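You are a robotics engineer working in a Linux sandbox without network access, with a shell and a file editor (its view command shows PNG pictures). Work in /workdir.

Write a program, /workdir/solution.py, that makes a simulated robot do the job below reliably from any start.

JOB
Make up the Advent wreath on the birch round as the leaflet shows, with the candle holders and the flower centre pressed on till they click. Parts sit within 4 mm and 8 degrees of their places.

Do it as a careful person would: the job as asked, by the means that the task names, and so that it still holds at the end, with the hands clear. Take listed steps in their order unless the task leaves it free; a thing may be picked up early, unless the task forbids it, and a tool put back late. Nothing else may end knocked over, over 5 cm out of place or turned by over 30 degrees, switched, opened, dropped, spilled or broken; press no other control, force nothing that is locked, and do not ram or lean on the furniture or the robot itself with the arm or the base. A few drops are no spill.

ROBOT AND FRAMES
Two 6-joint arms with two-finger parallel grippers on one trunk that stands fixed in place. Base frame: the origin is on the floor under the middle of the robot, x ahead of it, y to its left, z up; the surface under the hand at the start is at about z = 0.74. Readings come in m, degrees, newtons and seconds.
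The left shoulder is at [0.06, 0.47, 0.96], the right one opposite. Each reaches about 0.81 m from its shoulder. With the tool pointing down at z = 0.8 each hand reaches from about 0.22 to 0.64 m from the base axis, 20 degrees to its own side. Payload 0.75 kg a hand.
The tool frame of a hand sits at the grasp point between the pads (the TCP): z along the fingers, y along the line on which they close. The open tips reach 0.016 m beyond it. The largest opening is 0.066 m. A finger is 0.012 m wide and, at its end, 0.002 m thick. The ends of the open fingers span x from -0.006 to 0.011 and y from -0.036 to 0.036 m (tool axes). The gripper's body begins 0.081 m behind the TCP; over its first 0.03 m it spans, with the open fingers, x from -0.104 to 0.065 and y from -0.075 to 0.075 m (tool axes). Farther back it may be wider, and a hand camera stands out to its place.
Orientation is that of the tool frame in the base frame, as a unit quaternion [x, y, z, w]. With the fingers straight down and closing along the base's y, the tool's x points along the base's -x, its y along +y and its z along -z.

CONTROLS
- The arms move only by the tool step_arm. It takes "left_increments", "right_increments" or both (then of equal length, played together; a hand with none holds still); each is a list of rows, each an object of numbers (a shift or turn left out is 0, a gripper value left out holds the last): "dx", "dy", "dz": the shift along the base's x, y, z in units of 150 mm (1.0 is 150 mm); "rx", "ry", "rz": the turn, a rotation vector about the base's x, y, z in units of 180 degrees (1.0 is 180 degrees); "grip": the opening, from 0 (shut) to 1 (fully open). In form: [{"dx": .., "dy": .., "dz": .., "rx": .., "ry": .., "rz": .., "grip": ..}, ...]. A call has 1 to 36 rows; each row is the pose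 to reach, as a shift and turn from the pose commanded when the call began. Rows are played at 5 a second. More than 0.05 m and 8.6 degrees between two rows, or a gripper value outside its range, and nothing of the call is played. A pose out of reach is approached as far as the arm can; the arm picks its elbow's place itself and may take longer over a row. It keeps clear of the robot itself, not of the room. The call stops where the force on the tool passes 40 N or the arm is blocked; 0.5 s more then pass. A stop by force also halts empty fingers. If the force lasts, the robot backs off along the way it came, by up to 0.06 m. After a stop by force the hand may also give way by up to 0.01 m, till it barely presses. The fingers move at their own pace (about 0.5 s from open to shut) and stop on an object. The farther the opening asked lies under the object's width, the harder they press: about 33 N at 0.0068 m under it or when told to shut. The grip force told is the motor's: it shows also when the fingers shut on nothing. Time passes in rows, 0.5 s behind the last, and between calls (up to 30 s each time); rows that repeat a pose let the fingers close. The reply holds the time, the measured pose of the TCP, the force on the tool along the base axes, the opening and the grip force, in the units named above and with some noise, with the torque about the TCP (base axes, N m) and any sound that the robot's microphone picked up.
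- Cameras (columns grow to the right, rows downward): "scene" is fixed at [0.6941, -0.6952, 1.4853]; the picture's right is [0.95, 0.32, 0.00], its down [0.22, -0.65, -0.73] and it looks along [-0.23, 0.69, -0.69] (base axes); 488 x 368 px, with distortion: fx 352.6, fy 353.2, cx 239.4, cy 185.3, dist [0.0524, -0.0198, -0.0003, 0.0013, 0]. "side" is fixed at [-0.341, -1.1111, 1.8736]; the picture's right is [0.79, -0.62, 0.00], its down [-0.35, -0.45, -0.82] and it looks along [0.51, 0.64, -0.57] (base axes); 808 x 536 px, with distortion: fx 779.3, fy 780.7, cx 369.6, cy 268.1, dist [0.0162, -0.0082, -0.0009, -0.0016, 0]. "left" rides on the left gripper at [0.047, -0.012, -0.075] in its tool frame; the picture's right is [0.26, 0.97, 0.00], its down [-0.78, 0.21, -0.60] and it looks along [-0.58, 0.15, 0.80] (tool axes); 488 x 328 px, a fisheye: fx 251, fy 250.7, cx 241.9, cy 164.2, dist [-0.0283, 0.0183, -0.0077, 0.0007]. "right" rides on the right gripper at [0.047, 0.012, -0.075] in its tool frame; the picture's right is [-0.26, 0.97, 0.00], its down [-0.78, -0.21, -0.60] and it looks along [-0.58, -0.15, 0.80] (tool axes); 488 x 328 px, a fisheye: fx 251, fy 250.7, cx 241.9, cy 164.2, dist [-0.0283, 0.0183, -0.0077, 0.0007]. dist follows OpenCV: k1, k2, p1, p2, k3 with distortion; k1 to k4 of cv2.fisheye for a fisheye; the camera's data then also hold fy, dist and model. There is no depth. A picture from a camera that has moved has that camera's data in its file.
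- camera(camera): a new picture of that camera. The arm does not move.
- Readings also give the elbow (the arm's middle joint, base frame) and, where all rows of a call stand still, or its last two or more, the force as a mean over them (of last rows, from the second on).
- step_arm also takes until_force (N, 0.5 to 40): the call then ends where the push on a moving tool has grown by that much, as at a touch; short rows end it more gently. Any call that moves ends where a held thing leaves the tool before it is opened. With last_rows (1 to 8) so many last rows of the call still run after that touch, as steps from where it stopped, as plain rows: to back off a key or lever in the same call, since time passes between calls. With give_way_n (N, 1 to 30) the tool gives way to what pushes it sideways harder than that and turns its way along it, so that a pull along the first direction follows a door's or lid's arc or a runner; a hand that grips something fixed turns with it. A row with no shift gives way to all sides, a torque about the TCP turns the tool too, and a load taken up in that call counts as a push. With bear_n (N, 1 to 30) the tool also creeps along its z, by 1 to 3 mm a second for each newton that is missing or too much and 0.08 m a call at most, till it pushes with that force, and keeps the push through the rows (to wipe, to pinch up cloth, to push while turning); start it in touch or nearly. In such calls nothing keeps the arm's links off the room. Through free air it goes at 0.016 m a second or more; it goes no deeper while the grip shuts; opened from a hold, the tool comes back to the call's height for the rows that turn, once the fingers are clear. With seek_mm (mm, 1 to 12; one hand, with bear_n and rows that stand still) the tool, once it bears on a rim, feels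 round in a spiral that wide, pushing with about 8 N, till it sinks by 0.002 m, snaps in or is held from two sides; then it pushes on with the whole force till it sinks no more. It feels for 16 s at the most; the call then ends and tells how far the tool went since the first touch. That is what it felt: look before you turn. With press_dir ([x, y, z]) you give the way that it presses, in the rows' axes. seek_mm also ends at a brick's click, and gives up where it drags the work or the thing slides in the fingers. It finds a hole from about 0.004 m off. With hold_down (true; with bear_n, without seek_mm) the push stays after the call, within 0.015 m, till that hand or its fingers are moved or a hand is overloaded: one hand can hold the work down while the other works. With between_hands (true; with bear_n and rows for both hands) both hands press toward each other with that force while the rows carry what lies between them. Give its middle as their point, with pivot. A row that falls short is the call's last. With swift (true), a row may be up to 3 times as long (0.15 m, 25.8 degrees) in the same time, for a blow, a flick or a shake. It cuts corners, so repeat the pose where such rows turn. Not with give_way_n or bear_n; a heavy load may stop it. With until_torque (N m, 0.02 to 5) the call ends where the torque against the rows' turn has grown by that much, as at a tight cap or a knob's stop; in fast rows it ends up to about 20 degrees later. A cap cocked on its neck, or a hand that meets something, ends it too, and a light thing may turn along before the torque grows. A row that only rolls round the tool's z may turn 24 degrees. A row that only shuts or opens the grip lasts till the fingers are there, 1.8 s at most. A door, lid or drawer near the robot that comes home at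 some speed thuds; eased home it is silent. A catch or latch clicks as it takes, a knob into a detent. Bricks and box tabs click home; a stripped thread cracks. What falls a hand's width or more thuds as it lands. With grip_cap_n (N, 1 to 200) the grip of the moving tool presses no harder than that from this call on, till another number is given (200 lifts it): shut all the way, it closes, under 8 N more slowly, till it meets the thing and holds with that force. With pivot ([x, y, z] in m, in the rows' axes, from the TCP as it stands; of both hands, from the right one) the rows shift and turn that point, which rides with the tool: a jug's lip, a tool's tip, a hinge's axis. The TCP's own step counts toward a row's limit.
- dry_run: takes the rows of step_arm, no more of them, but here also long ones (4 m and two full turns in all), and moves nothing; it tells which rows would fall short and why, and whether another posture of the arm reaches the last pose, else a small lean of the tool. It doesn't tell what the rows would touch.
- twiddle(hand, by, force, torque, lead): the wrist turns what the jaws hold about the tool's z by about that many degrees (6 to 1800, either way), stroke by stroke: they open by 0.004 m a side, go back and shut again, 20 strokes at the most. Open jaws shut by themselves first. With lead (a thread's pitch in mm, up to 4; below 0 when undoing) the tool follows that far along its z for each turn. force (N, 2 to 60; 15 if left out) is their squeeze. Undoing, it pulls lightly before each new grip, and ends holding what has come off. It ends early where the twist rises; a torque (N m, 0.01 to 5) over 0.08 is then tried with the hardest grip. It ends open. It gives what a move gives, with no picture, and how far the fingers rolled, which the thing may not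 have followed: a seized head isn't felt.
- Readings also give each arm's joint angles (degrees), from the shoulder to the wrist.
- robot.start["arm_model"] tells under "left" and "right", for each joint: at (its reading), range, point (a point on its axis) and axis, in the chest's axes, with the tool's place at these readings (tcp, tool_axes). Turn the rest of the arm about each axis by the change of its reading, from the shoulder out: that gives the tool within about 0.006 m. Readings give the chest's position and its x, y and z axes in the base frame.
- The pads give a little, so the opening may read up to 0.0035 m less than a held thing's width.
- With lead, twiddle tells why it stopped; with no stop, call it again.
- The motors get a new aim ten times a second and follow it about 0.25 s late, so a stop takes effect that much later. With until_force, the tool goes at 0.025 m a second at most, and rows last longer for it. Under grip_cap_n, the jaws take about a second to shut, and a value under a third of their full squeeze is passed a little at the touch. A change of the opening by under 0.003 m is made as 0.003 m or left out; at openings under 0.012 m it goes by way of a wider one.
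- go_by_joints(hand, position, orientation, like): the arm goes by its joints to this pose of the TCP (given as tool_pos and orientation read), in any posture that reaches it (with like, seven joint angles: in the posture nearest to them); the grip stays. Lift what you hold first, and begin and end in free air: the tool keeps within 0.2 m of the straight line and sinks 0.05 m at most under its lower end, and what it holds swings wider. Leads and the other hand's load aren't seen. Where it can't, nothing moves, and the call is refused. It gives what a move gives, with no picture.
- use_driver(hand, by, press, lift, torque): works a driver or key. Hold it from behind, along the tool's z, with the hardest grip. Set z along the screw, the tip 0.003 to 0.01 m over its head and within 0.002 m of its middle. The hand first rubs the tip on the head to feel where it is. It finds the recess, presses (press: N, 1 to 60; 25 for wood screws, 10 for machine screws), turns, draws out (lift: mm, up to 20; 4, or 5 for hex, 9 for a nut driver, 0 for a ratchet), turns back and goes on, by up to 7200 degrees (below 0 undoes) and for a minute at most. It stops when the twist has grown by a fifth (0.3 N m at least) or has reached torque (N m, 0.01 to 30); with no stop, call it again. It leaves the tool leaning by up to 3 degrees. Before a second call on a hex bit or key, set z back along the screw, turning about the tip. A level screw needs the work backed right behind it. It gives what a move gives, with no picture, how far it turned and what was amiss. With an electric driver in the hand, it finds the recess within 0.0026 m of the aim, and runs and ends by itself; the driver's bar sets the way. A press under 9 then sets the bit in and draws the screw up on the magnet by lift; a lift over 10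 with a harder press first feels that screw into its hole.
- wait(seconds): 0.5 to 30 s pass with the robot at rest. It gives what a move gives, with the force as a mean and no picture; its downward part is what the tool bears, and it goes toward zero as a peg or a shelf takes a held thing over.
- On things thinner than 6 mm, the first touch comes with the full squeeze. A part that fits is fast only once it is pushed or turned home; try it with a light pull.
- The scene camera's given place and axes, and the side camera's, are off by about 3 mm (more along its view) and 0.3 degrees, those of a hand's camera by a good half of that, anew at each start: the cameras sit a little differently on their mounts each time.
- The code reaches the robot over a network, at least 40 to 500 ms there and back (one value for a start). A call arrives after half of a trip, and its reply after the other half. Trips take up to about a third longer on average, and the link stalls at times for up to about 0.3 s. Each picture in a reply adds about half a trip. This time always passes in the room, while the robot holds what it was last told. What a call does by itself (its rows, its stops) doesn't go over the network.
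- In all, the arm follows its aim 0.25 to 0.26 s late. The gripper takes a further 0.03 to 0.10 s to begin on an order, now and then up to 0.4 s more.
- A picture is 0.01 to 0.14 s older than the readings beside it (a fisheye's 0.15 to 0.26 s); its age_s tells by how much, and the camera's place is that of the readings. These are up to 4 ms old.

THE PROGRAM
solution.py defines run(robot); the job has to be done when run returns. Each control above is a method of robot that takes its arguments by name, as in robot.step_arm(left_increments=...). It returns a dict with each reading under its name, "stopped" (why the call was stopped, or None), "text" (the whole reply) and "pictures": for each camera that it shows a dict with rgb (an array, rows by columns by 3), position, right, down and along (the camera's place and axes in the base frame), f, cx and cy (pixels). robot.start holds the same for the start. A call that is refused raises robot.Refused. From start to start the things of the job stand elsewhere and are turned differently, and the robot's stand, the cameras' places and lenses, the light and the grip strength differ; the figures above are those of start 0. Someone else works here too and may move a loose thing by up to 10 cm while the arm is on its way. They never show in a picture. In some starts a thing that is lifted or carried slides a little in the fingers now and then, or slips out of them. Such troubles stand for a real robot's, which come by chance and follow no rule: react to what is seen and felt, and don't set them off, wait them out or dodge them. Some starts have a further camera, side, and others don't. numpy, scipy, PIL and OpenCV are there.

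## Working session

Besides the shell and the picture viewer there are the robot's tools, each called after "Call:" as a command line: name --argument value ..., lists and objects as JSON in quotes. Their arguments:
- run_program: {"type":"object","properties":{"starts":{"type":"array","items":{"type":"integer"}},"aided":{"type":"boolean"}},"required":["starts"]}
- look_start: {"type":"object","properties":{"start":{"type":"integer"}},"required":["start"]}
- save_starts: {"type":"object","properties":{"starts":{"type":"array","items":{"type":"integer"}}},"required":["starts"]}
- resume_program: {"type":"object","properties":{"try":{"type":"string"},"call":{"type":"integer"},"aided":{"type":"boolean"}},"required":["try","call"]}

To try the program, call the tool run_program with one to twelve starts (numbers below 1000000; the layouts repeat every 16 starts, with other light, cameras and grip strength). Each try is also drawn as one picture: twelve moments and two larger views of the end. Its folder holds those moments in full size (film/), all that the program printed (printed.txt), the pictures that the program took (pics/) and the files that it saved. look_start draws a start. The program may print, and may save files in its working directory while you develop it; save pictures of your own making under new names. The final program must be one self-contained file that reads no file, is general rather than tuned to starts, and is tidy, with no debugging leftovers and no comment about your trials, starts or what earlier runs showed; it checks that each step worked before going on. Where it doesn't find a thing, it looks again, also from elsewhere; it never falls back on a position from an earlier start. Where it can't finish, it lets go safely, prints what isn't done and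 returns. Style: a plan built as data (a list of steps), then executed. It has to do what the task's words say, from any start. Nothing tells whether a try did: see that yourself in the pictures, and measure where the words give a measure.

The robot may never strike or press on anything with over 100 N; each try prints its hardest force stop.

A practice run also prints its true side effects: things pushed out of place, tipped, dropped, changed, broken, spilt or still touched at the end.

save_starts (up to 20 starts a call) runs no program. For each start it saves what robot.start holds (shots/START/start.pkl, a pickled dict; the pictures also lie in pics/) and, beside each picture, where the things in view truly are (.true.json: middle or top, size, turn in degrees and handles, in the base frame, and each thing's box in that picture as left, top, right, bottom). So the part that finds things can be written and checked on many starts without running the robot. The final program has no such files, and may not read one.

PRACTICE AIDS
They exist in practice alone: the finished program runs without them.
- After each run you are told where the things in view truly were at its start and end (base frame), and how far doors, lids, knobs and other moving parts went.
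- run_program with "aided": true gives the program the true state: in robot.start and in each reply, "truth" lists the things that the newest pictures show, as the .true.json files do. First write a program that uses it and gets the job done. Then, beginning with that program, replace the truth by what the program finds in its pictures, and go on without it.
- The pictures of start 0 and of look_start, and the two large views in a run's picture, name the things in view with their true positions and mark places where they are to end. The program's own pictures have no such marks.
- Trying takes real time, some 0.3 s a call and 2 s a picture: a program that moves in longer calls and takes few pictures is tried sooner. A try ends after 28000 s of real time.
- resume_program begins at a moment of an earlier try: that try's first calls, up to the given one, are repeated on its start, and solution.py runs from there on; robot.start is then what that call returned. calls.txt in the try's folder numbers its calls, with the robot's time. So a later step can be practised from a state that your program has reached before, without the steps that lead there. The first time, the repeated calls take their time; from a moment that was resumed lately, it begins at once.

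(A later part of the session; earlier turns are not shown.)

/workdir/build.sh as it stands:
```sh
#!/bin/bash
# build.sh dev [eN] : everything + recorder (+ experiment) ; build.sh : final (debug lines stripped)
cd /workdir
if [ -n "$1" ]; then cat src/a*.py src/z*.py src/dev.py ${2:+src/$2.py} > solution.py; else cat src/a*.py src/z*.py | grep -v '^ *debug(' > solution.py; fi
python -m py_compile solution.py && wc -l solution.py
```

```bash
cd /workdir && cat src/a8_grips.py src/a9_actions.py
```

```text
# ---------------------------------------------------------------- planning

STEM_TOP, HOLDER_FOOT = 0.806, ROUND_TOP - 0.014
# The width in the fingers, and the height of either the pads' middle or the fingertips' lower corner.
GRIPS = {GREEN: (16, 5.2, "corner"), RED: (16, 5.2, "corner"), CENTRE: (17.4, 3.5, "corner"), HOLDER: (27.6, 20.5, "corner"),
         CONE: (35, 31, "pad"), BAUBLE: (33.4, 37.8, "pad"), CANDLE: (20.6, 70, "pad")}
PRESSING_LEANS, PLACING_LEANS, ALL_LEANS = (np.arange(*span) * DEG for span in ((0, 46, 5), (0, 71, 5), (-130, 131, 10)))
LYING_TILTS = {GREEN: (0,), RED: (0,), CENTRE: (0, 90), HOLDER: (49,), CONE: (90,), BAUBLE: (67,), CANDLE: (90,)}
TURNS = np.arange(0, 360, 10) * DEG


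@dataclass(frozen=True)
class Place:
    """Where a part belongs, in the frame of the round. It starts to go in at the height of the mouth."""
    kind: Kind
    hole: int | None
    foot: float
    mouth: float
    spin: float = 0.0
    clicks: bool = False

    @property
    def part(self):
        spot = np.zeros(2) if self.hole is None else holes_of(0, 0, 0)[self.hole, :2]
        return Part(self.kind, pose(np.r_[spot, self.foot], rot_z(self.spin)))


def width_of(kind):
    return GRIPS[kind][0] * MM


def gripped(kind, lean):
    """A part in the tool frame, its foot turned by lean from the fingers' way toward the camera."""
    _, height, by = GRIPS[kind]
    axis = -np.array([np.sin(lean), 0, np.cos(lean)])
    anchor = np.array([1.5, 0, 9 if kind is CANDLE else 6])
    if by == "corner":
        depth = 6 * np.sin(lean)**2
        anchor, height = np.array([1.5 + 5 * np.clip(3 * lean, -1, 1), 0, 16 - depth]), height + depth * np.cos(lean)
    return Part(kind, pose((anchor - height * axis) * MM, rot_y(np.pi + lean)))


def way_back(tool):
    """The direction in which open fingers come and go: up and back, in their own plane."""
    return unit(UP - tool[2, 1] * tool[:3, 1] - tool[:3, 2])


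def crowding(world, tool, opening):
    """A cost for the hand's nearness to things, there and on its way back; None if it would touch."""
    shape = hand_points(opening)
    needs = np.where(shape[:, 2] > 0, 1.5, np.where(shape[:, 2] > -70 * MM, 3.5, 7)) * MM
    cost = 0
    for back in (0, 0.015, 0.04):
        spare = world.distance(carry(shifted(tool, back * way_back(tool)), shape)) - needs
        if spare.min() < 0:
            return None
        cost += sum(np.exp(-spare[needs == need].min() / (5 * MM)) for need in set(needs))
    return cost


def handling(world, arm, tool, kind, lift=0.045):
    """The cost of taking or leaving a part with this tool frame, and the opening to use; None if it can't be done."""
    if tool[2, 2] > -0.25 or abs(tool[2, 1]) > 0.65:
        return None
    efforts = [at_ease(arm, tool), at_ease(arm, shifted(tool, lift * UP))]
    if None in efforts:
        return None
    for extra, penalty in ((0.016, 0), (0.009, 1.5)):
        cost = crowding(world, tool, width_of(kind) + extra)
        if cost is not None:
            return cost + penalty + np.mean(efforts) + 8 * tool[2, 1]**2, width_of(kind) + extra
    return None


@dataclass
class Grasp:
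    cost: float
    arm: Arm
    lean: float
    tool: np.ndarray
    opening: float


def grasps(world, arm, part, leans):
    """All ways for an arm to take a part."""
    found = []
    for lean in (lean for lean in leans if GRIPS[part.kind][2] == "pad" or abs(lean) < 91 * DEG):
        from_part = inverse(gripped(part.kind, lean).frame)
        for roll in TURNS:
            tool = part.frame @ pose(np.zeros(3), rot_z(roll)) @ from_part
            result = handling(world, arm, tool, part.kind)
            if result:
                found.append(Grasp(result[0], arm, lean, tool, result[1]))
    return found


def placings(world, arm, place, held):
    """All ways to put a held part in its place: cost, tool frame and opening, the best first."""
    kind, target, found = place.kind, place.part.moved(world.wreath), []
    mouth = np.r_[target.foot[:2], place.mouth + 3 * MM]
    square = bearing(target.foot - arm.shoulder) + np.pi / 2 - bearing((target.frame @ inverse(held.frame))[:3, 1])
    for spin in np.arange(kind.leaves) * 2 * np.pi / kind.leaves if kind.leaves else square + TURNS:
        tool = target.frame @ pose(np.zeros(3), rot_z(spin)) @ inverse(held.frame)
        result = handling(world, arm, tool, kind, place.mouth - place.foot + 0.015)
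        if result:
            eye = carry(tool, arm.mount[:3, 3]) + (place.mouth - place.foot + 8 * MM) * UP
            blind = place.hole is not None and world.clearance(mouth + np.linspace(0.25, 0.9, 9)[:, None] * (eye - mouth)) < 3 * MM
            askew = np.sin(spin - square)**2
            found.append((result[0] + 2 * blind * (not place.clicks) + (6 if place.clicks else 0.7) * askew, tool, result[1]))
    return sorted(found, key=lambda option: option[0])


def direct_moves(world, part, places):
    """For each place that one grasp can take a part to: the cost and that grasp."""
    moves, ends = {}, {}
    for arm in world.arms:
        for grasp in sorted(grasps(world, arm, part, PRESSING_LEANS if places[0].clicks else PLACING_LEANS), key=lambda grasp: grasp.cost):
            cost = grasp.cost + ((grasp.lean - (10 if places[0].clicks else 35) * DEG) / (20 * DEG))**2
            for place in places:
                key = arm, place, grasp.lean, part.kind.leaves and id(grasp)
                if place not in moves or cost < moves[place][0]:
                    if key not in ends:
                        ends[key] = placings(world.without(part), arm, place, part.moved(inverse(grasp.tool)))
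                    if ends[key] and (place not in moves or cost + ends[key][0][0] < moves[place][0]):
                        moves[place] = cost + ends[key][0][0], grasp
    return moves


def free_spots(world, arm, radius):
    """Level patches of the mat or the table with room around them, the handiest for an arm first."""
    spots = carry(world.mat, lattice(range(-260, 150, 15), range(-420, 440, 20), (MAT_TOP / MM, TABLE_TOP / MM)))
    ring = lathe(np.array([[0, 0], [0, radius / 2], [0, radius]]), 12)
    level = np.abs(world.fixed_distance(spots[:, None] + ring + 4 * MM * UP) - 4 * MM).max(1) < 1 * MM
    spots = spots[level & (norm(spots[:, :2] - world.calibration.spot[:2]) > ROUND.radius + radius)]
    room = np.minimum(world.distance(spots + 0.06 * UP), np.min([part.distance(spots + 0.02 * UP) for part in world.parts + [world.round]], axis=0))
    costs = (np.abs(norm(spots - arm.shoulder) - 0.5) / 0.12)**2 + np.exp((radius + 0.02 - room) / 0.015)
    return spots[np.argsort(costs)]


def layings(world, arm):
    """Ways to lay the load down where it is easy to take again, with its top toward the arm: cost, tool frame, opening."""
    kind, found = arm.load.kind, []
    for rank, spot in enumerate(free_spots(world, arm, max(kind.radius, kind.height / 2) + 0.008)[:40:4]):
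        for tilt in np.array(LYING_TILTS[kind]) * DEG:
            for aside in (0, -0.5, 0.5) if tilt else (0,):
                part = kind.at(spot, np.sin(tilt) * heading(bearing(arm.shoulder - spot) + aside) + np.cos(tilt) * UP)
                frame = shifted(part.frame, (spot[2] + 1.5 * MM - part.points[:, 2].min()) * UP)
                for roll in TURNS:
                    tool = frame @ pose(np.zeros(3), rot_z(roll)) @ inverse(arm.load.frame)
                    result = handling(world, arm, tool, kind)
                    if result:
                        found.append((result[0] + 0.3 * rank + 3 * tilt + 2 * abs(aside), tool, result[1]))
    return sorted(found, key=lambda option: option[0])


# ----------------------------------------------------------------- finding

INSPECTION = ((-45, 42), (45, 42), (0, 28), (-85, 30), (85, 30), (0, 70))
# Spots on the table, from the middle of the mat, and the side to look from.
SURVEY = [(-0.12, -0.22, -30), (-0.10, -0.36, 0), (0.08, -0.38, -35), (0.02, -0.30, 10), (0.14, -0.20, -10), (0.0, -0.19, 40),
          (-0.18, 0.12, 0), (-0.05, 0.19, -30), (0.13, 0.18, 10), (0.04, 0.26, 40), (0.14, 0.34, -25), (0.14, 0.50, -10),
          (0.11, 0.56, -40), (0.03, 0.40, -30), (-0.03, 0.32, 35), (-0.13, 0.40, 0), (-0.15, 0.28, 40), (-0.22, 0.32, -20)]
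OUTSKIRTS = [(-0.24, 0.18, 20), (-0.22, 0.0, -10), (-0.05, 0.0, 0), (0.12, 0.0, 0), (-0.24, -0.18, 0), (-0.22, -0.4, 0), (-0.24, 0.5, 0)]
AROUND = [(0, 0, -25), (0, 0, 35), (0.07, 0, 0), (0, 0.08, -20), (-0.07, 0, 20), (0, -0.08, 20)]


def nearest_arm(world, point):
    return min(world.arms, key=lambda arm: norm(arm.shoulder - point))


def tour(world, frame, stops, turned=0):
    """Views of spots on the table that are given in a frame."""
    for x, y, aside in stops:
        spot = np.r_[carry(frame, [x, y, 0])[:2], 0.775]
        view = look_at(world, nearest_arm(world, spot), spot, (aside + turned) * DEG, 58 * DEG, 0.28)
        if view:
            yield view


def search(world, kinds, views=()):
    """Look for the missing parts of some kinds: where one was last seen, then all over the table from new sides."""
    last = [part for part in world.vanished if part.kind in kinds][-1:]
    sights = [tour(world, pose(part.middle), AROUND) for part in last]
    sights += [tour(world, world.mat, SURVEY[::-1] + OUTSKIRTS, world.arms[0].random.choice([-40, -20, 20, 40]))]
    sights, views = chain(*sights), list(views)
    while any(map(world.missing, kinds)) and (more := list(islice(sights, 3 if len(views) < 6 else 6))):
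        views += more
        take_stock(world, views, kinds)
        debug('search', len(views), [world.missing(kind) for kind in kinds])


def inspect(world, part):
    """Look closely at a loose part till its pose is certain, and put that pose in the world."""
    arm, others, views, merit = nearest_arm(world, part.middle), world.without(part), [], 0
    for aside, dip in INSPECTION:
        view = look_at(world, arm, part.middle, aside * DEG, dip * DEG, 0.12 + 1.5 * part.kind.radius)
        views += unmixed(others, [view] if view else [], part.kind)
        if view and len(views) > 1:
            found, merit, certain = recognise(others, part.kind, part.middle, views)
            debug('inspect', found, merit, certain)
            if certain or merit < 0.15:
                break
    if merit < 0.25:
        raise world.lose(part)
    world.loose = others.loose + [found]
    return found


def follow_round(world, views, slack, cup=None):
    """Place the round anew by its open holes, or by one of its holders."""
    calibration, sightings = world.calibration, []
    for view in views:
        if cup is None:
            holes = set(range(12)) - {place.hole for place in world.filled}
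            sightings.append(calibration.sighting(view, holes, max(slack, 2 * MM)))
            continue
        expected = cup.part.moved(world.wreath)
        seen = fit(world, expected, [view], doubt([3 * MM, 3 * MM, 1 * MM], 0.5 * DEG))
        if agreement(world, view, seen) > 0.25:
            sightings.append((view, view.project(calibration.holes()[[cup.hole]] + seen.middle - expected.middle), [cup.hole]))
    agreed = calibration.follow(sightings, slack)
    debug('holes', [list(map(int, s[2])) for s in sightings], calibration.miss, calibration.spot / [MM, MM, DEG])
    return agreed


# ---------------------------------------------------------------- handling

PADS = 0.01 * UP


def approach(world, grasp):
    """Bring the open hand to just before a grasp and take a picture."""
    travel(world, grasp.arm, shifted(grasp.tool, 0.04 * way_back(grasp.tool)), opening=grasp.opening, rest=1)
    return grasp.arm.look()


def close_in(arm, tool):
    """Slide the open fingers into a grasp and shut them; tells the tool frame just before."""
    back, target = way_back(tool), carry(tool, PADS)
    arm.line(shifted(tool, 0.02 * back), pace=0.008)
    arm.settle(PADS, target + 0.016 * back, [2.5 * MM] * 3, 4)
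    arm.steer(PADS, target + 0.006 * back)
    arm.settle(PADS, target, [1.2 * MM, 1.2 * MM, 0.9 * MM], 6)
    debug('close_in', arm.offset(PADS, target) / MM, turn_of(arm.tool[:3, :3] @ tool[:3, :3].T) / DEG)
    before = arm.tool
    arm.set_grip(0)
    return before


def let_go(arm, opening):
    """Open the fingers and draw them back."""
    arm.load = None
    arm.set_grip(opening)
    arm.line(shifted(arm.tool, 0.04 * way_back(arm.tool)), pace=0.007, rest=1)


def check_load(world, arm):
    if arm.width < width_of(arm.load.kind) / 2:
        part, arm.load = arm.load.moved(arm.tool), None
        raise world.lose(part)


def pick_up(world, part, grasp):
    arm, view = grasp.arm, approach(world, grasp)
    seen = fit(world, part, [view], doubt([1.5 * MM, 1.5 * MM, 0.7 * MM], 1 * DEG), (8, 4, 2, 2))
    debug('pre-grasp', seen.change_from(part) / np.repeat([MM, DEG], 3), likeness(view, seen))
    if likeness(view, seen)[0] < 0.15 or norm(seen.middle - part.middle) > 5 * MM:
        raise Trouble(f"the {part.kind.name} is not where it was")
    held = seen.moved(inverse(close_in(arm, shifted(grasp.tool, seen.middle - part.middle))))
    debug('grip', arm.width / MM)
    if abs(arm.width + 1 * MM - width_of(part.kind)) > (7 if part.kind is CONE else 4) * MM:
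        let_go(arm, grasp.opening + 0.008)
        raise Trouble(f"the fingers missed the {part.kind.name}")
    world.loose.remove(part)
    arm.load = held.moved(pose([0, -held.middle[1], 0]))
    arm.line(shifted(arm.tool, 0.04 * UP), pace=0.005, rest=1)
    check_load(world, arm)


def lay_down(world, arm):
    """Lay the load on a free patch, turned so that it is easy to take again."""
    for _, tool, opening in layings(world, arm)[:1]:
        travel(world, arm, shifted(tool, 0.025 * UP), rest=1)
        check_load(world, arm)
        point = arm.load.middle
        arm.line(shifted(tool, 0.008 * UP), pace=0.006, rest=1)
        arm.sink(point, carry(tool, point) - 1 * MM * UP, 2)
        world.loose.append(arm.load.moved(arm.tool))
        debug('laid', world.loose[-1])
        return let_go(arm, opening + 0.008)
    raise Trouble(f"no room to lay the {arm.load.kind.name} down")


def turn_about(world, part):
    """Take a part in any way and lay it down more handily."""
    options = [grasp for arm in world.arms for grasp in grasps(world, arm, part, ALL_LEANS)]
    if not options:
        raise Trouble(f"the {part.kind.name} can't be gripped")
    grasp = min(options, key=lambda grasp: grasp.cost + 1.5 * (grasp.lean - 50 * DEG)**2)
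    debug('TURN', part, grasp.arm.side, grasp.lean / DEG, grasp.cost)
    pick_up(world, part, grasp)
    lay_down(world, grasp.arm)


def recover(world):
    """After trouble, get the hands up and empty."""
    for arm in world.arms:
        for _ in range(3):
            with suppress(Trouble):
                arm.jump(arm.q)
                if arm.load:
                    check_load(world, arm)
                elif arm.width < 0.05:
                    arm.set_grip(arm.width + 0.012)
                if arm.tool[2, 3] < 0.88:
                    arm.line(raised(arm, arm.tool, 0.04), pace=0.006)
                if arm.load:
                    lay_down(world, arm)
                break


# -------------------------------------------------------------- setting in

# Sideways offsets in mm for one try after another.
TRIALS = [(0, 0), (0, 0), (0.9, 0), (-0.5, 0.8), (-0.5, -0.8), (0, 0), (0.8, 1.3), (-1.5, 0), (0.8, -1.3)]


def mouth_of(world, place):
    return np.r_[place.part.moved(world.wreath).foot[:2], place.mouth]


def watch(world, arm, place):
    """Bring the other hand's camera to where it sees the load and its place from the side."""
    helper, mouth = arm.other, mouth_of(world, place) + 4 * MM * UP
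    room = np.vstack([carry(shifted(arm.tool, shift), np.vstack([arm.shape, hand_points(arm.width + 0.016)]))
                      for shift in (0 * UP, (place.foot - place.mouth - 0.016) * UP, 0.04 * way_back(arm.tool))])
    facing, across = bearing(np.cross(arm.tool[:3, 1], UP)), (140 if place.kind.leaves else 120) * DEG
    aside = min((wrap(facing + side * across - bearing(mouth - helper.shoulder)) for side in (-1, 1)), key=abs)
    if not face(world, helper, mouth, aside, (40 if place.kind.leaves else 26) * DEG, 0.17, room):
        raise Trouble("no side view of the place")


def measure(world, arm, place, slack=0.5 * MM):
    """Find the load and its place in both cameras; tells where the load's foot is from the mouth."""
    check_load(world, arm)
    own, side = arm.look(), arm.other.look()
    load = arm.load.moved(own.tool)
    hiding = [load.points + shift * UP for shift in (0, -1.5 * MM)]
    cup = next((other for other in world.filled if other.kind is HOLDER and other.hole == place.hole), None)
    follow_round(world, [own.without(*hiding), side.without(*own.fingers, *hiding)], slack, cup)
    own, side = own.place(), side.place()
    before = [part.points for part in world.parts if not part.kind.leaves and norm(part.middle - side.eye) < norm(load.middle - side.eye) - 0.02]
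    held, score = in_hand(world, [own, side.without(*own.fingers, *before)], arm.load)
    debug('in hand', held.change_from(arm.load) / np.repeat([MM, DEG], 3), score, held.moved(own.tool), 'off', arm.offset(held.foot, mouth_of(world, place)) / MM)
    if score < 0.1:
        raise Trouble(f"the {place.kind.name} has slipped in the fingers")
    arm.load = held
    return arm.offset(held.foot, mouth_of(world, place))


def line_up(world, arm, place):
    """Bring the load upright to just over its place, from above; tells the opening to let go with."""
    for attempt in range(5):
        options = placings(world, arm, place, arm.load)
        if not options:
            raise Trouble(f"no way to set the {place.kind.name} in as it is held")
        miss = arm.offset(arm.load.foot, mouth_of(world, place))
        near = norm(miss[:2]) < 0.02 and miss[2] < 0.04

        def twist(tool):
            return norm(turn_of(tool[:3, :3] @ arm.tool[:3, :3].T))

        _, tool, opening = min(options, key=lambda option: option[0] + (20 if near else 1) * twist(option[1]))
        tool = shifted(tool, (place.mouth - place.foot + 0.012) * UP)
        if near and twist(tool) < 15 * DEG:
            arm.line(shifted(tool, 0.01 * UP), pace=0.006)
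        else:
            travel(world, arm, shifted(tool, 0.01 * UP))
            watch(world, arm, place)
        arm.line(tool, pace=0.004, rest=1)
        miss = measure(world, arm, place, 2 * MM)
        load = arm.load.moved(arm.tool)
        spin = wrap(load.change_from(place.part.moved(world.wreath))[5], 2 * np.pi / place.kind.leaves) if place.kind.leaves else 0
        if max(load.tilt, abs(spin)) < (3 + 0.5 * attempt) * DEG and miss[2] > 4 * MM:
            break
    return opening


def dip(arm, mouth):
    """Come down on a mouth in steps that take out the foot's sideways error; tells whether it is met."""
    for _ in range(16):
        miss = arm.offset(arm.load.foot, mouth)
        aside, height = norm(miss[:2]), miss[2]
        debug('hover', miss / MM)
        if height < 0.8 * MM:
            return aside < 1.5 * MM or height < -2 * MM
        if aside < 0.55 * MM and height < 4.5 * MM:
            level, weight = -1.5 * MM, 0.5
        elif aside < 0.3 * height and height > 4.5 * MM:
            level, weight = 0.55 * height, 0.5
        else:
            level, weight = max(height - 1 * MM, 2.5 * MM), 0.25
        arm.steer(arm.load.foot, mouth + level * UP, (1, 1, weight))
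    return False


def enter(world, arm, place):
    """Start the load into its place; tells the opening to let go with and the push."""
    for trial in TRIALS:
        opening = line_up(world, arm, place)
        mouth = mouth_of(world, place) + np.r_[trial, 0] * MM
        if dip(arm, mouth):
            push = arm.sink(arm.load.foot, mouth - 4.5 * MM * UP, 3)
            miss = measure(world, arm, place)
            if arm.clicked or (miss[2] < -2.5 * MM and norm(miss[:2]) < 3 * MM):
                return opening, push
        debug('blocked')
        arm.line(shifted(arm.tool, 0.01 * UP), pace=0.003)
    raise Trouble(f"the {place.kind.name} won't go in")


def fault(seen, target):
    """How far a part is out of its place, as a share of what is allowed."""
    change = seen.change_from(target)
    spin = wrap(change[5], 2 * np.pi / seen.kind.leaves) if seen.kind.leaves else 0
    return max(norm(change[:3]) / (3.5 * MM), seen.tilt / (7 * DEG), abs(spin) / (6 * DEG))


def set_in(world, arm, place):
    """Put the load in its place, press it home if it is to click, and see that it sits."""
    with world.calibration.supple():
        arm.clicked = False
        opening, push = enter(world, arm, place)
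        load, foot = arm.load, place.part.moved(world.wreath).foot
        height = load.kind.height if load.kind is HOLDER else (PADS - load.foot) @ load.axis
        pivot, seat = load.foot + height * load.axis, foot + height * UP
        arm.sink(pivot, seat + (0 if place.clicks else 0.5 * MM) * UP, 4, push)
        if place.clicks:
            arm.press(pivot, seat)
        arm.relax()
        world.filled.append(place)
        let_go(arm, opening)
        views = [arm.look(), arm.other.look()]
        views[1] = views[1].without(*views[0].fingers)
        follow_round(world, views, 1 * MM)
        target = place.part.moved(world.wreath)
        seen = fit(world, target, views, doubt([1 * MM, 1 * MM, 5 * MM], 4 * DEG))
        there = max(likeness(view, seen)[0] for view in views) > 0.2
        debug('placed', seen.change_from(target) / np.repeat([MM, DEG], 3), [round(float(likeness(view, seen)[0]), 2) for view in views], arm.clicked, seen)
    if not (arm.clicked if place.clicks else there and fault(seen, target) < 1):
        world.filled.remove(place)
        world.loose.append(seen)
        raise Trouble(f"the {place.kind.name} doesn't sit")
```

```bash
cd /workdir && cat src/z_plan.py src/dev.py; cat dl2.py; cat t58.py; cat rp.py
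```

```text
# ------------------------------------------------------------------- steps

SCAN = [(0.5, 0.0), (0.5, 0.2), (0.5, -0.2), (0.35, 0.0), (0.62, 0.0)]
# Lean of the hand, its turn aside, the distance, and how low in the picture the round lies.
CALIBRATION_LOOKS = {"left": [(35, 0, 0.3, 17), (35, -60, 0.3, 17), (5, -30, 0.3, 32), (20, 0, 0.25, 17), (5, 30, 0.3, 32),
                              (20, 60, 0.26, 17), (35, 60, 0.3, 17)],
                     "right": [(35, 0, 0.3, 17), (35, -30, 0.3, 17), (20, -30, 0.3, 17), (20, -30, 0.3, 32), (20, 30, 0.3, 32),
                               (35, 30, 0.3, 17)]}
WORKING_PULL, WORKING_SIDE = 0.08, 0.07


def sight_round(arm, middle, lean, aside, distance, below):
    """The round's place and a sighting of its holes from one pose; None if it isn't seen."""
    tool = raised(arm, looking(arm, middle, bearing(middle - arm.shoulder) + aside * DEG, lean * DEG, distance, below * DEG), 0)
    if solve(arm.shoulder, tool) is None:
        return None
    arm.glide(arm.joints_for(tool), rest=1)
    view = arm.look()
    found = find_round(view)
    return found and (found[0], (view, *found[1:]))


def glimpse_round(world):
    """The rough middle of the round."""
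    for x, y in SCAN:
        for arm in world.arms:
            found = sight_round(arm, np.array([x, y, ROUND_TOP]), 30, 0, 0.34, 17)
            arm.glide(arm.joints_for(arm.home))
            if found:
                return np.r_[found[0][:2], ROUND_TOP]
    raise Trouble("the round is nowhere to be seen")


def calibrate(world):
    """Learn the errors of both arms, and the place of the round and of the mat, from the holes."""
    calibration, found = world.calibration, []
    for arm in world.arms:
        arm.jump(arm.joints_for(arm.home))
    middle = glimpse_round(world)
    debug('glimpse', middle / MM)
    for arm in world.arms:
        own = []
        for shift in (0, 0.04, -0.04):
            if len(own) < 4:
                own += filter(None, (sight_round(arm, middle + [0, shift, 0], *look) for look in CALIBRATION_LOOKS[arm.side]))
        arm.glide(arm.joints_for(arm.home))
        if len(own) < 3:
            raise Trouble(f"the {arm.side} camera doesn't find the round")
        found += own
    spots, sightings = zip(*found)
    calibration.spot[:] = np.median(spots, axis=0)
    if not calibration.learn(sightings):
        raise Trouble("the views of the round don't agree")
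    calibration.mat[:] = calibration.spot
    for arm in world.arms:
        ring = carry(world.mat, lathe(np.array([[MAT_TOP, 0.15]]), 36))[None]
        shades = np.vstack([sample(view.smooth, view.place().project(ring))[0] for view, _, _ in sightings if view.arm is arm])
        arm.white = np.log(np.median(shades[(shades[:, 1] > 70) & (shades[:, 2] > 0.82 * shades[:, 1])], axis=0) + 6)
    debug('calibrated', [len(s[2]) for s in sightings], calibration.miss, calibration.spot / [MM, MM, DEG])


def survey(world):
    """Look over the table and note the parts."""
    views = list(tour(world, world.mat, SURVEY))
    world.calibration.learn([world.calibration.sighting(view, range(12, 24), 3 * MM) for view in views])
    take_stock(world, [view.place() for view in views], STOCK)
    debug('stock', *world.loose)
    search(world, STOCK, views)


def draw_near(world):
    """Slide the round by its stem to where both hands reach all of it."""
    arm, calibration, grip = world.arms[0], world.calibration, 0.026 * UP
    goal = carry(world.mat, [-WORKING_PULL, np.clip(WORKING_SIDE - calibration.mat[1], -0.028, 0.028), ROUND_TOP]) + grip
    for _ in range(3):
        middle = calibration.middle
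        tool = pose(middle + grip, attitude(bearing(middle - arm.shoulder), 35 * DEG)) @ pose(-0.008 * UP)
        follow_round(world, [approach(world, Grasp(0, arm, 0, tool, 0.024))], 0.01)
        stem = carry(inverse(close_in(arm, shifted(tool, calibration.middle - middle))), calibration.middle + grip) * [1, 0, 1]
        if arm.width > 3 * MM:
            for _ in range(12):
                left = -arm.offset(stem, goal)
                if norm(left[:2]) < 4 * MM:
                    break
                arm.shift(left * min(1, 0.03 / norm(left)), rows=5, rest=1)
            arm.relax()
            calibration.spot[:2] = carry(arm.tool, stem)[:2]
        let_go(arm, 0.03)
        view = look_at(world, arm, calibration.middle, 0, 55 * DEG, 0.25)
        if view and follow_round(world, [view], 0.01) and norm(calibration.middle + grip - goal) < 0.012:
            return
    raise Trouble("the round doesn't come along")


def fill_next(world, places):
    """Bring a part to the first of these places that one can be brought to, or else turn one more handily."""
    kind = places[0].kind
    if not any(part.kind is kind for part in world.loose) or any(part.kind is kind for part in world.vanished[-1:]):
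        search(world, [kind])
    parts = [part for part in world.loose if part.kind is kind]
    if not parts:
        raise Trouble(f"no {kind.name} is to be found")
    astray = [part for part in parts if norm(part.middle - world.calibration.middle) < ROUND.radius]
    moves = {part: direct_moves(world, part, places) for part in astray or parts}
    options = [(rank, moves[part][place][0], part) for part in moves for rank, place in enumerate(places) if place in moves[part]]
    part = inspect(world, min(options, key=lambda option: option[:2])[2] if options else next(iter(moves)))
    moves = direct_moves(world, part, places)
    place = next((place for place in places if place in moves), None)
    if place is None:
        return turn_about(world, part)
    cost, grasp = moves[place]
    debug('MOVE', kind.name, place.hole, grasp.arm.side, grasp.lean / DEG, cost, place=place)
    pick_up(world, part, grasp)
    return set_in(world, grasp.arm, place)


def mount(world, *places):
    """Fill these places with parts of their kind."""
    last = None
    for _ in range(3 * len(places) + 6):
        try:
            fill_next(world, [place for place in places if place not in world.filled])
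        except Trouble as trouble:
            debug('TROUBLE', trouble)
            last = trouble
            recover(world)
        if all(place in world.filled for place in places):
            return
    raise last or Trouble(f"no grip takes a {places[0].kind.name} to its place")


def push_back(world):
    """Push the round by its rim to where it stood."""
    arm, calibration = world.arms[0], world.calibration
    way = (calibration.mat - calibration.spot) * [1, 1, 0]
    rim = calibration.middle - unit(way) * (ROUND.radius + 0.012) - 0.014 * UP
    tool = pose(rim, attitude(bearing(way), 30 * DEG)) @ pose(-0.016 * UP)
    travel(world, arm, shifted(tool, 0.04 * way_back(tool)), opening=0.05)
    arm.line(tool, pace=0.008)
    arm.line(shifted(tool, way + 0.012 * unit(way)), pace=0.005, rest=1)
    arm.line(shifted(arm.tool, -0.02 * unit(way)), pace=0.008)
    calibration.spot[:2] = calibration.mat[:2]


PLAN = [("calibrate the arms", calibrate),
        ("find the parts", survey),
        ("draw the round within reach", draw_near),
        ("green whorl on the stem", mount, Place(GREEN, None, ROUND_TOP, STEM_TOP)),
        ("red whorl on the stem", mount, Place(RED, None, ROUND_TOP + 0.012, STEM_TOP, spin=-90 * DEG)),
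        ("flower centre pressed on", mount, Place(CENTRE, None, ROUND_TOP + 0.024, STEM_TOP, clicks=True)),
        ("candle holders pressed in", mount, *(Place(HOLDER, hole, HOLDER_FOOT, ROUND_TOP, clicks=True) for hole in (9, 0, 6, 3))),
        ("pine cones in", mount, *(Place(CONE, hole, ROUND_TOP - HOLE_DEPTH, ROUND_TOP) for hole in (10, 7, 1, 4))),
        ("baubles in", mount, *(Place(BAUBLE, hole, ROUND_TOP - HOLE_DEPTH, ROUND_TOP) for hole in (8, 11, 2, 5))),
        ("candles in", mount, *(Place(CANDLE, hole, HOLDER_FOOT + 0.018, HOLDER_FOOT + 0.037) for hole in (0, 9, 3, 6))),
        ("push the round back", push_back)]


def run(robot):
    world = World([Arm(robot, "left"), Arm(robot, "right")])
    for done, (name, action, *details) in enumerate(PLAN):
        try:
            action(world, *details)
        except Trouble as trouble:
            print(f"Stopped: {trouble}. Not done: " + "; ".join(step[0] for step in PLAN[done:]))
            recover(world)
            break
    for arm in world.arms:
        with suppress(Trouble):
            park(world, arm)


import pickle, time, traceback
np.set_printoptions(precision=1, suppress=True, linewidth=220)
REC = None
class Rec:
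    """dev recorder"""
    def __init__(s, robot):
        s._r=robot; s.start=robot.start; s.Refused=robot.Refused; s.log=[]; s.n=0; s.t=0; s.world=None; s.f=open('debug.txt','w')
    def __getattr__(s, name):
        f=getattr(s._r,name)
        def g(**kw):
            o=f(**kw); s.n+=1; s.t=o.get('time',s.t)
            e={k:v for k,v in o.items()}; e['n']=s.n
            if name=='camera':
                e['pictures']={c:{**p,'rgb':cv2.imencode('.jpg',p['rgb'],[1,97,cv2.IMWRITE_JPEG_SAMPLING_FACTOR,cv2.IMWRITE_JPEG_SAMPLING_FACTOR_444])[1]} for c,p in o['pictures'].items()}
                w=s.world; e['q']={a.side:a.q for a in w.arms}; e['world']=dict(state=w.calibration.state.copy(),loose=[(p.kind.name,p.frame) for p in w.loose],filled=[(p.kind.name,p.part.frame) for p in w.filled],
                    arms={a.side:(a.mount,a.white,a.width,a.load and (a.load.kind.name,a.load.frame)) for a in w.arms})
            s.log.append((name,kw,e))
            ex=[l for l in o['text'].split('\n') if not l.startswith(('left_','right_','chest','time','taken','truth')) and 'joints allow' not in l and 'stops so far' not in l]
            if ex or o['stopped']: debug('   #',o['stopped'],[l[:260] for l in ex])
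            return o
        return g
def show(x):
    if isinstance(x,Part): return '<%s foot %s tilt %.0f az %.0f>'%(x.kind.name,x.foot/MM,x.tilt/DEG,bearing(x.axis if not x.kind.leaves else x.frame[:3,0])/DEG)
    if isinstance(x,(float,np.floating)): return '%.2f'%x
    if isinstance(x,tuple): return '('+' '.join(map(show,x))+')'
    return str(x)
def debug(*a,**k):
    if REC is None: print(*map(show,a)); return
    line='%d|%.0f '%(REC.n,REC.t)+' '.join(map(show,a)); REC.f.write(line+'\n'); REC.f.flush()
    REC.log.append(('mark',a[0],dict(n=REC.n,state=REC.world.calibration.state.copy(),parts=[(x.kind.name,x.frame) for x in a if isinstance(x,Part)])))
    if a[0] in('TROUBLE',): print(line)
_World=World
class World(_World):
    def __init__(s,arms):
        super().__init__(arms)
        if REC: REC.world=s
_run=run
def run(robot):
    global REC
    REC=Rec(robot); t0=time.process_time()
    try: (globals().get('main') or _run)(REC)
    except Exception: debug('TROUBLE',traceback.format_exc())
    finally: pickle.dump(REC.log,open('log.pkl','wb')); print('cpu %.0f s, filled %d'%(time.process_time()-t0,len(REC.world.filled)))
import sys,glob,re
d=glob.glob(f'/workdir/runs/*{sys.argv[1]}')[-1]; a,b=map(int,sys.argv[2].split('-')) if len(sys.argv)>2 else (0,99999); keep=sys.argv[3].split(',') if len(sys.argv)>3 else ['MOVE','TROUBLE','placed','clicked','in hand','#','press']
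out=''
for l in open(d+'/debug.txt'):
    m=re.match(r'(\d+)\|(\d+) (.*)',l)
    if not m or not a<=int(m[1])<=b: continue
    t=m[3].strip()
    if not any(t.startswith(s) for s in keep): continue
    t=re.sub(r'\[\s+','[',re.sub(r'\s+',' ',t)); t=re.sub(r'<[a-z ]+ foot ','<',t).replace(' ]',']').replace('np.float32','')
    if t.startswith('in hand'):
        k=re.match(r'in hand \[.*?\] (\S+) <.*tilt (\d+).*off (.*)',t); out+=' %s:%s t%s'%(m[1],k[3],k[2])
    elif t.startswith(('peck','hover','lower')): out+=' '+t[0]+re.search(r'\[.*?\]',t)[0]
    else: out+='\n'+m[1]+' '+t[:150]
print(out)
from rp import *
for run in ('013_start13','013_start14'):
    R=Run(run); n=[m for k,m,p in R.marks if k=='stock'][0]; n0=[m for k,m,p in R.marks if k=='calibrated'][0]
    V=R.views(n0+1,n); W=R.view(min(m for m in R.cams if m>n)).W; W.loose=[]
    for v in V: v.arm.errors=W.calibration.state[W.calibration.slots[v.arm.side]]; v.place()
    import time; t=time.process_time(); take_stock(W,V,STOCK); print(time.process_time()-t)
    for p in W.loose: print(show(p))
"""replay of dev runs"""
import glob,pickle,sys
for f in sorted(glob.glob('/workdir/src/a*.py'))+['/workdir/src/z_plan.py']: exec(open(f).read())
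from common import save
np.set_printoptions(precision=1,suppress=True,linewidth=220)
def show(x):
    if isinstance(x,Part): return '<%s foot %s tilt %.0f az %.0f>'%(x.kind.name,x.foot/MM,x.tilt/DEG,bearing(x.axis)/DEG)
    return '%.2f'%x if isinstance(x,(float,np.floating)) else str(x)
def debug(*a,**k): print(*map(show,a))
KINDS={k.name:k for k in (GREEN,RED,HOLDER,CONE,BAUBLE,CANDLE,CENTRE)}
P=lambda x: x and Part(KINDS[x[0]],x[1])
class FA(Arm):
    def __init__(s,side): s.side=side; s.shoulder=np.array([.06,.47 if side=='left' else -.47,.96]); s.home=pose([0.36,0.5*np.sign(s.shoulder[1]),1.0],attitude(0,10*DEG))
class FP:
    def __init__(s,p): s.part=p; s.kind=p.kind; s.hole=None if norm(p.foot[:2])<.01 else int(round((bearing(p.foot)/DEG-45)/30))%12
class Run:
    def __init__(s,d):
        s.d=glob.glob(f'/workdir/runs/*{d}')[-1] if '_' in d else d; s.L=pickle.load(open(s.d+'/log.pkl','rb'))
        s.cams={e['n']:(k,e) for n,k,e in s.L if n=='camera' and k['camera']!='scene'}; s.calls={e['n']:(n,k,e) for n,k,e in s.L if n!='mark'}
        s.marks=[(k,e['n'],[P(x) for x in e['parts']]) for n,k,e in s.L if n=='mark']
        s.last=list(s.cams.values())[-1][1]['world']
    def view(s,n,nxt=False):
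        k,e=s.cams[n]; w=e['world']; W=World([FA('left'),FA('right')]); W.calibration.state[:]=w['state']
        if nxt: W.calibration.state[:]=s.cams[min(m for m in s.cams if m>n)][1]['world']['state']
        for a in W.arms: mb,a.white,a.width,l=w['arms'][a.side]; a.mount=mb; a.q=e['q'][a.side] if 'q' in e else backward(a.shoulder,camera_frame(e['pictures'][k['camera']])@inverse(mb)); a.load=P(l); a.white=s.last['arms'][a.side][1]
        W.loose=[P(x) for x in w['loose']]; W.filled=[FP(P(x)) for x in w['filled']]
        a=W.arms[k['camera']=='right']; p=dict(e['pictures'][a.side]); p['rgb']=cv2.imdecode(p['rgb'],1); v=View(p,a); a.q=v.q; v.W=W; v.n=n; v.truth=e.get('truth'); v.parts=[q for t,m,ps in s.marks if m==n for q in ps]
        return v
    def views(s,a,b): return [s.view(n) for n in s.cams if a<=n<=b]
def sheet(ims,n):
    ims=list(ims)
    while len(ims)%n: ims.append(np.zeros_like(ims[0]))
    return np.vstack([np.hstack(ims[i:i+n]) for i in range(0,len(ims),n)])
def crop(v,parts,half=80,size=320,txt='',at=None,dots=(),gain=True):
    c=v.project(parts[0].middle if at is None else at); f=size/(2*half)
    im=cv2.warpAffine(v.rgb,np.array([[-f,0,size/2+f*c[0]],[0,-f,size/2+f*c[1]]]),(size,size),flags=cv2.INTER_CUBIC)
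    if gain: im=(255*(im/255)**.7).astype(np.uint8)
    for p,col in zip(parts,((0,255,0),(0,255,255),(255,255,255))):
        for _,_,Q,_ in outline(v,p,3):
            for u in (c-v.project(Q))*f+size/2: cv2.circle(im,tuple(np.round(u*8).astype(int).tolist()),5,col,-1,cv2.LINE_AA,3)
    for d in dots:
        u=(c-v.project(d))*f+size/2; cv2.drawMarker(im,tuple(np.round(u).astype(int).tolist()),(0,80,255),cv2.MARKER_CROSS,9,1)
    cv2.putText(im,txt or str(v.n),(2,14),0,.5,(255,255,0),1); return im
def strip(run,ns,half=80,size=320,cols=5,name='strip'):
    R=Run(run); ims=[]
    for n in (ns if isinstance(ns,list) else [n for n in R.cams if ns[0]<=n<=ns[1]]):
        v=R.view(n); ps=v.parts or ([v.arm.load.moved(v.tool)] if v.arm.load else []); W=R.view(n,n<max(R.cams)).W
        ims.append(crop(v,ps,half,size,at=None if ps else carry(v.tool,[0,0,.04]),dots=list(W.calibration.holes()[:12])+[np.r_[W.calibration.spot[:2],STEM_TOP]]))
    save(name,sheet(ims,cols))
if __name__=='__main__':
    a=sys.argv; ns=tuple(map(int,a[2].split('-'))) if '-' in a[2] else list(map(int,a[2].split(',')))
    strip(a[1],ns,*map(int,a[3:]))
```

```bash
cd /workdir && timeout 500 python t58.py; cat lib.py; cat t50.py
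```

```text
23.177938892
<green leaf whorl foot [ 692.6 -278.7  750.2] tilt 1 az 10>
<red petal whorl foot [ 477.6 -265.2  751.3] tilt 2 az 9>
<red candle foot [ 457.2 -159.9  754.9] tilt 0 az -74>
<red candle foot [ 527.3 -159.3  754.4] tilt 1 az -70>
<red candle foot [ 598.1 -159.4  752.9] tilt 1 az -86>
<red candle foot [ 668.3 -159.6  754. ] tilt 1 az -135>
<bauble pick foot [604.4 426.  748. ] tilt 1 az 141>
<bauble pick foot [524.7 400.3 747.3] tilt 1 az -94>
<bauble pick foot [449.3 407.9 747.9] tilt 1 az -83>
<bauble pick foot [681.  406.7 747.1] tilt 1 az 141>
<pine cone pick foot [511.9 332.3 750.1] tilt 20 az -106>
<pine cone pick foot [598.2 290.6 749.8] tilt 0 az -96>
<pine cone pick foot [366.7 300.  737.7] tilt 3 az -35>
<pine cone pick foot [666.3 289.4 751. ] tilt 0 az 176>
<candle holder foot [596.5 220.8 751.7] tilt 4 az -35>
<candle holder foot [485.4 236.9 750. ] tilt 52 az 88>
<candle holder foot [664.6 220.6 751.7] tilt 7 az -15>
<candle holder foot [383.7 208.3 738.5] tilt 5 az -52>
<flower centre foot [ 562.  -388.6  748.4] tilt 0 az -166>
26.121350139
<green leaf whorl foot [ 659.8 -336.3  745.8] tilt 1 az -14>
<red petal whorl foot [ 487.3 -320.5  747.9] tilt 2 az 51>
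<red candle foot [ 457.  -161.1  751.8] tilt 0 az 4>
<red candle foot [ 528.6 -160.4  753.5] tilt 2 az -145>
<red candle foot [ 595.7 -161.5  752.7] tilt 1 az -53>
<red candle foot [ 669.  -160.1  749.6] tilt 1 az -151>
<bauble pick foot [606.2 329.9 747.4] tilt 1 az -138>
<bauble pick foot [399.7 436.1 739.1] tilt 1 az 177>
<bauble pick foot [566.5 423.2 747.2] tilt 0 az -25>
<bauble pick foot [375.9 287.3 740.1] tilt 1 az 113>
<pine cone pick foot [530.9 261.1 749.2] tilt 12 az -109>
<pine cone pick foot [694.7 427.8 746.8] tilt 0 az 116>
<pine cone pick foot [459.2 290.6 746.9] tilt 0 az 1>
<pine cone pick foot [720.7 310.7 746.3] tilt 6 az 136>
<candle holder foot [597.5 219.3 752.1] tilt 2 az -34>
<candle holder foot [390.7 164.2 739.9] tilt 6 az 128>
<candle holder foot [665.9 219.5 751.9] tilt 6 az -26>
<flower centre foot [ 706.8 -235.4  753.8] tilt 88 az 68>
import glob,pickle
for f in sorted(glob.glob('/workdir/src/a*.py')): exec(open(f).read())
from common import save
np.set_printoptions(precision=2,suppress=True,linewidth=220)
def getlog(d):
    L=pickle.load(open(f'/workdir/runs/{d}/log.pkl','rb'))
    for n,k,e in L:
        if n=='camera':
            for p in e['pictures'].values(): p['rgb']=cv2.imdecode(p['rgb'],1)
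    return L
def sheet(ims,n):
    ims=list(ims)
    while len(ims)%n: ims.append(np.zeros_like(ims[0]))
    return np.vstack([np.hstack(ims[i:i+n]) for i in range(0,len(ims),n)])
class FakeArm:
    def __init__(s,side,mount,errors):
        s.side=side;s.shoulder=np.array([.06,.47 if side=='left' else -.47,.96]);s.mount=mount;s.errors=errors;s.width=.066
def replay(d,calfrom=None):
    """-> log, arms, list of (index, view, last reply, last mark)"""
    L=getlog(d); C=[e for n,k,e in (getlog(calfrom) if calfrom else L) if n=='mark' and k=='cal'][0]
    arms={h:FakeArm(h,C['mounts'][i],C['state'][12*i:12*i+12]) for i,h in enumerate(('left','right'))}
    V=[];last=None;mk=None
    for i,(n,k,e) in enumerate(L):
        if n=='mark': mk=(k,e)
        elif n=='camera':
            h=k['camera']
            if h in arms:
                if last: arms[h].width=last[h+'_width']
                v=View(e['pictures'][h],arms[h]); v.i=i; v.last=last; v.mark=mk; v.truth=e.get('truth'); V.append(v)
        else: last=e
    return L,arms,V,C
def toolof(arm,r):
    q=backward(arm.shoulder,pose(r[arm.side+'_tool_pos'],Rotation.from_quat(r[arm.side+'_orientation']).as_matrix()))
    return forward(arm.shoulder,q+arm.errors[:6])
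def draw(im,uv,f=1,col=(0,255,0),closed=False):
    cv2.polylines(im,[np.round(((np.asarray(uv)+.5)*f-.5)*8).astype(np.int32)],closed,col,1,cv2.LINE_AA,3)
def big(v,f=2): return cv2.resize(v.rgb,None,fx=f,fy=f,interpolation=cv2.INTER_CUBIC)
E7={0:'008',2:'008',**{k:'009' for k in (1,3,4,5,6,7,8)},**{k:'010' for k in range(9,16)}}
def e7(s): return replay(f'{E7[s]}_start{s}')
YC={s:(.03 if s in (2,6,12,13,14) else .08) for s in range(16)}
def e7p(s):
    """e7 views with the calibration pinned to truth"""
    L,arms,V,C=e7(s); st=pickle.load(open('/workdir/e7cal.pkl','rb'))[s]
    arms['left'].errors=st[:12]; arms['right'].errors=st[12:24]
    for v in V: v.place()
    return L,arms,V
def orthov(v,z,x0,x1,y0,y1,res):
    X,Y=np.meshgrid(np.arange(x1,x0,-res),np.arange(y1,y0,-res),indexing='ij')
    uv=v.project(np.stack([X,Y,np.full(X.shape,z)],-1)).astype(np.float32)
    return cv2.remap(v.rgb,uv[...,0],uv[...,1],cv2.INTER_LINEAR)
def whiteof(V,arms,yc):
    for h,a in arms.items():
        c=[]
        for v in V:
            if v.arm.side==h and v.mark is None:
                uv=v.project(np.array([.56,yc,.748])+.15*heading(np.arange(0,360,10)*DEG)).round().astype(int)
                ok=(uv[:,0]>40)&(uv[:,0]<450)&(uv[:,1]>0)&(uv[:,1]<328); x=np.log(v.rgb[uv[ok,1],uv[ok,0]]+6.); c.append(x[(x[:,1]>4.4)&(x[:,2]-x[:,1]>-.2)])
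        a.white=np.median(np.vstack(c),0).astype(np.float32)
def e7w(s):
    L,arms,V=e7p(s); whiteof(V,arms,YC[s]); return L,arms,V
KINDS={k.name:k for k in (GREEN,RED,HOLDER,CONE,BAUBLE,CANDLE)}
def still(v,t): return any(u['name']==t['name'] and norm(np.array(u['centre'])-t['centre'])<.003 for u in v.truth)
def pairs(V):
    S=[v for v in V if v.mark and v.mark[0]=='close']
    return [(a.mark[1]['t'],[a,b]) for a,b in zip(S[::2],S[1::2]) if still(a,a.mark[1]['t']) and still(b,a.mark[1]['t'])]
def crop(v,parts,half=60,size=240,txt='',at=None):
    c=v.project(parts[0].middle if at is None else at); f=size/(2*half)
    im=cv2.warpAffine(v.rgb,np.array([[-f,0,size/2+f*c[0]],[0,-f,size/2+f*c[1]]]),(size,size),flags=cv2.INTER_CUBIC)
    for p,col in zip(parts,((0,255,0),(0,255,255),(255,255,255))):
        for _,_,P,_ in outline(v,p,1.5):
            for u in (c-v.project(P))*f+size/2: cv2.circle(im,tuple(np.round(u*8).astype(int).tolist()),4,col,-1,cv2.LINE_AA,3)
    cv2.putText(im,txt,(2,12),0,.45,(0,0,255),1); return im
class FakeCal(Calibration):
    def __init__(s,st): s.state=st; s.spot=st[24:27]
def e7W(s):
    L,arms,V=e7w(s); st=pickle.load(open('/workdir/e7cal.pkl','rb'))[s]; W=World(FakeCal(st)); W.G=W.station@pose([-.56,-YC[s],0]); return W,V
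def upright(W,t):
    k=KINDS[t['name']]; c=np.array(t['centre']); foot=c-UP*t['size'][2]/2
    foot[2]=min((.74,.748,.752,.766),key=lambda z:abs(z-foot[2]))
    if k is RED: foot=foot-.00257*heading(t['yaw']*DEG)
    return Part(k,W.G@pose(foot,rot_z(t['yaw']*DEG)))
def e7real(s):
    """e7 views, calibrated as the real program would"""
    L,arms,V,C=e7(s); cal=Calibration([arms['left'],arms['right']]); S=[];spots=[]
    for v in V:
        v.place()
        if v.mark is None:
            f=find_round(v)
            if f is not None: S.append((v,f[1],f[2])); spots.append(f[0])
    cal.spot[:]=np.median(spots,0); cal.learn(S); cal.mat[:]=cal.spot; m0=cal.miss
    for v in V: v.place()
    S=[cal.sighting(v,range(12,24),.003) for v in V if v.mark is None or v.mark[0]=='survey']
    before=cal.state.copy(); cal.learn(S)
    for v in V: v.place()
    whiteof(V,arms,YC[s]); W=World(cal); W.G=W.mat@pose([-.56,-YC[s],0]); W.info=(m0,cal.miss,sum(len(x[2]) for x in S),(cal.mat-cal.spot)/[MM,MM,DEG],(cal.spot-before[24:27])/[MM,MM,DEG])
    return W,V
def real(s):
    L,arms,V,C=e7(s); st,wh=pickle.load(open(f'/tmp/real{s}.pkl','rb')); cal=Calibration([arms['left'],arms['right']]); cal.state[:]=st
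    for h in arms: arms[h].white=wh[h]
    for v in V: v.place()
    W=World(cal); W.G=W.mat@pose([-.56,-YC[s],0]); W.T=[e for n,k,e in L if n=='mark' and k=='truth'][0]['T']
    return W,V
from rp import *
import lib,rp
np.set_printoptions(precision=2)
def tool(e,h): return pose(e[h+'_tool_pos'],Rotation.from_quat(e[h+'_orientation']).as_matrix())
tot={}
for s in range(16):
    L=lib.getlog(f'{lib.E7[s]}_start{s}'); arms=[FA('left'),FA('right')]; W=World(arms); V={'left':[],'right':[]}; st=pickle.load(open(f'shots/{s}/start.pkl','rb'))
    for a in arms: a.mount=a.m0=inverse(tool(st,a.side))@camera_frame(st['pictures'][a.side]); a.bias=np.zeros(6); a.width=.066; a.shoulder=np.array(st["chest position"]) + np.array(st['arm_model'][a.side]["point"][1])
    for n,k,e in L:
        if n=='mark':
            if k=='cal': break
            continue
        if n!='camera': last=e; continue
        if k['camera'] not in V: continue
        a=arms[k['camera']=='right']; a.q=backward(a.shoulder,tool(last,a.side)); V[a.side].append(View(e['pictures'][a.side],a))
    S=[(v,f) for a in arms for v in V[a.side] for f in [find_round(v)] if f]; out=[]
    for name,bias,md,rd in (('old',0,2,.25),('b2',1,2,.25),('b1',1,1,.15),('tight',1,.3,.08),('neg',-1,2,.25)):
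        for a in arms:
            a.mount=a.m0; a.bias=np.zeros(6)
            for v in V[a.side]: v.place()
            if bias: a.learn_mount(V[a.side])
            if bias<0: a.bias=-a.bias; a.mount=a.m0@inverse(a.mount)@a.m0
        rp.ARM_DOUBT[6:9]=md*MM; rp.ARM_DOUBT[9:]=rd*DEG
        C=Calibration(arms); C.spot[:]=np.median([f[0] for v,f in S],0); G=[(v.place(),*f[1:]) for v,f in S]; C.learn(G)
        r=np.concatenate([g[1].ravel() for g in G])-C.predict(C.state,G); er=norm(C.spot[:2]/MM-[560,lib.YC[s]*1000])
        out.append('%s %.2f/%.1f'%(name,np.sqrt(np.mean(np.clip(r,-1.5,1.5)**2)),er)); tot.setdefault(name,[]).append((np.sqrt(np.mean(np.clip(r,-1.5,1.5)**2)),er))
        if name=='b2': ex=(C.state[6:9]/MM).round(1),(C.state[18:21]/MM).round(1),(arms[0].bias[:3]/MM).round(1)
    print(s,*out,*ex)
for k,v in tot.items(): print(k,np.mean(v,0))
```

```bash
cd /workdir && ./build.sh dev
```

```text
1924 solution.py
```

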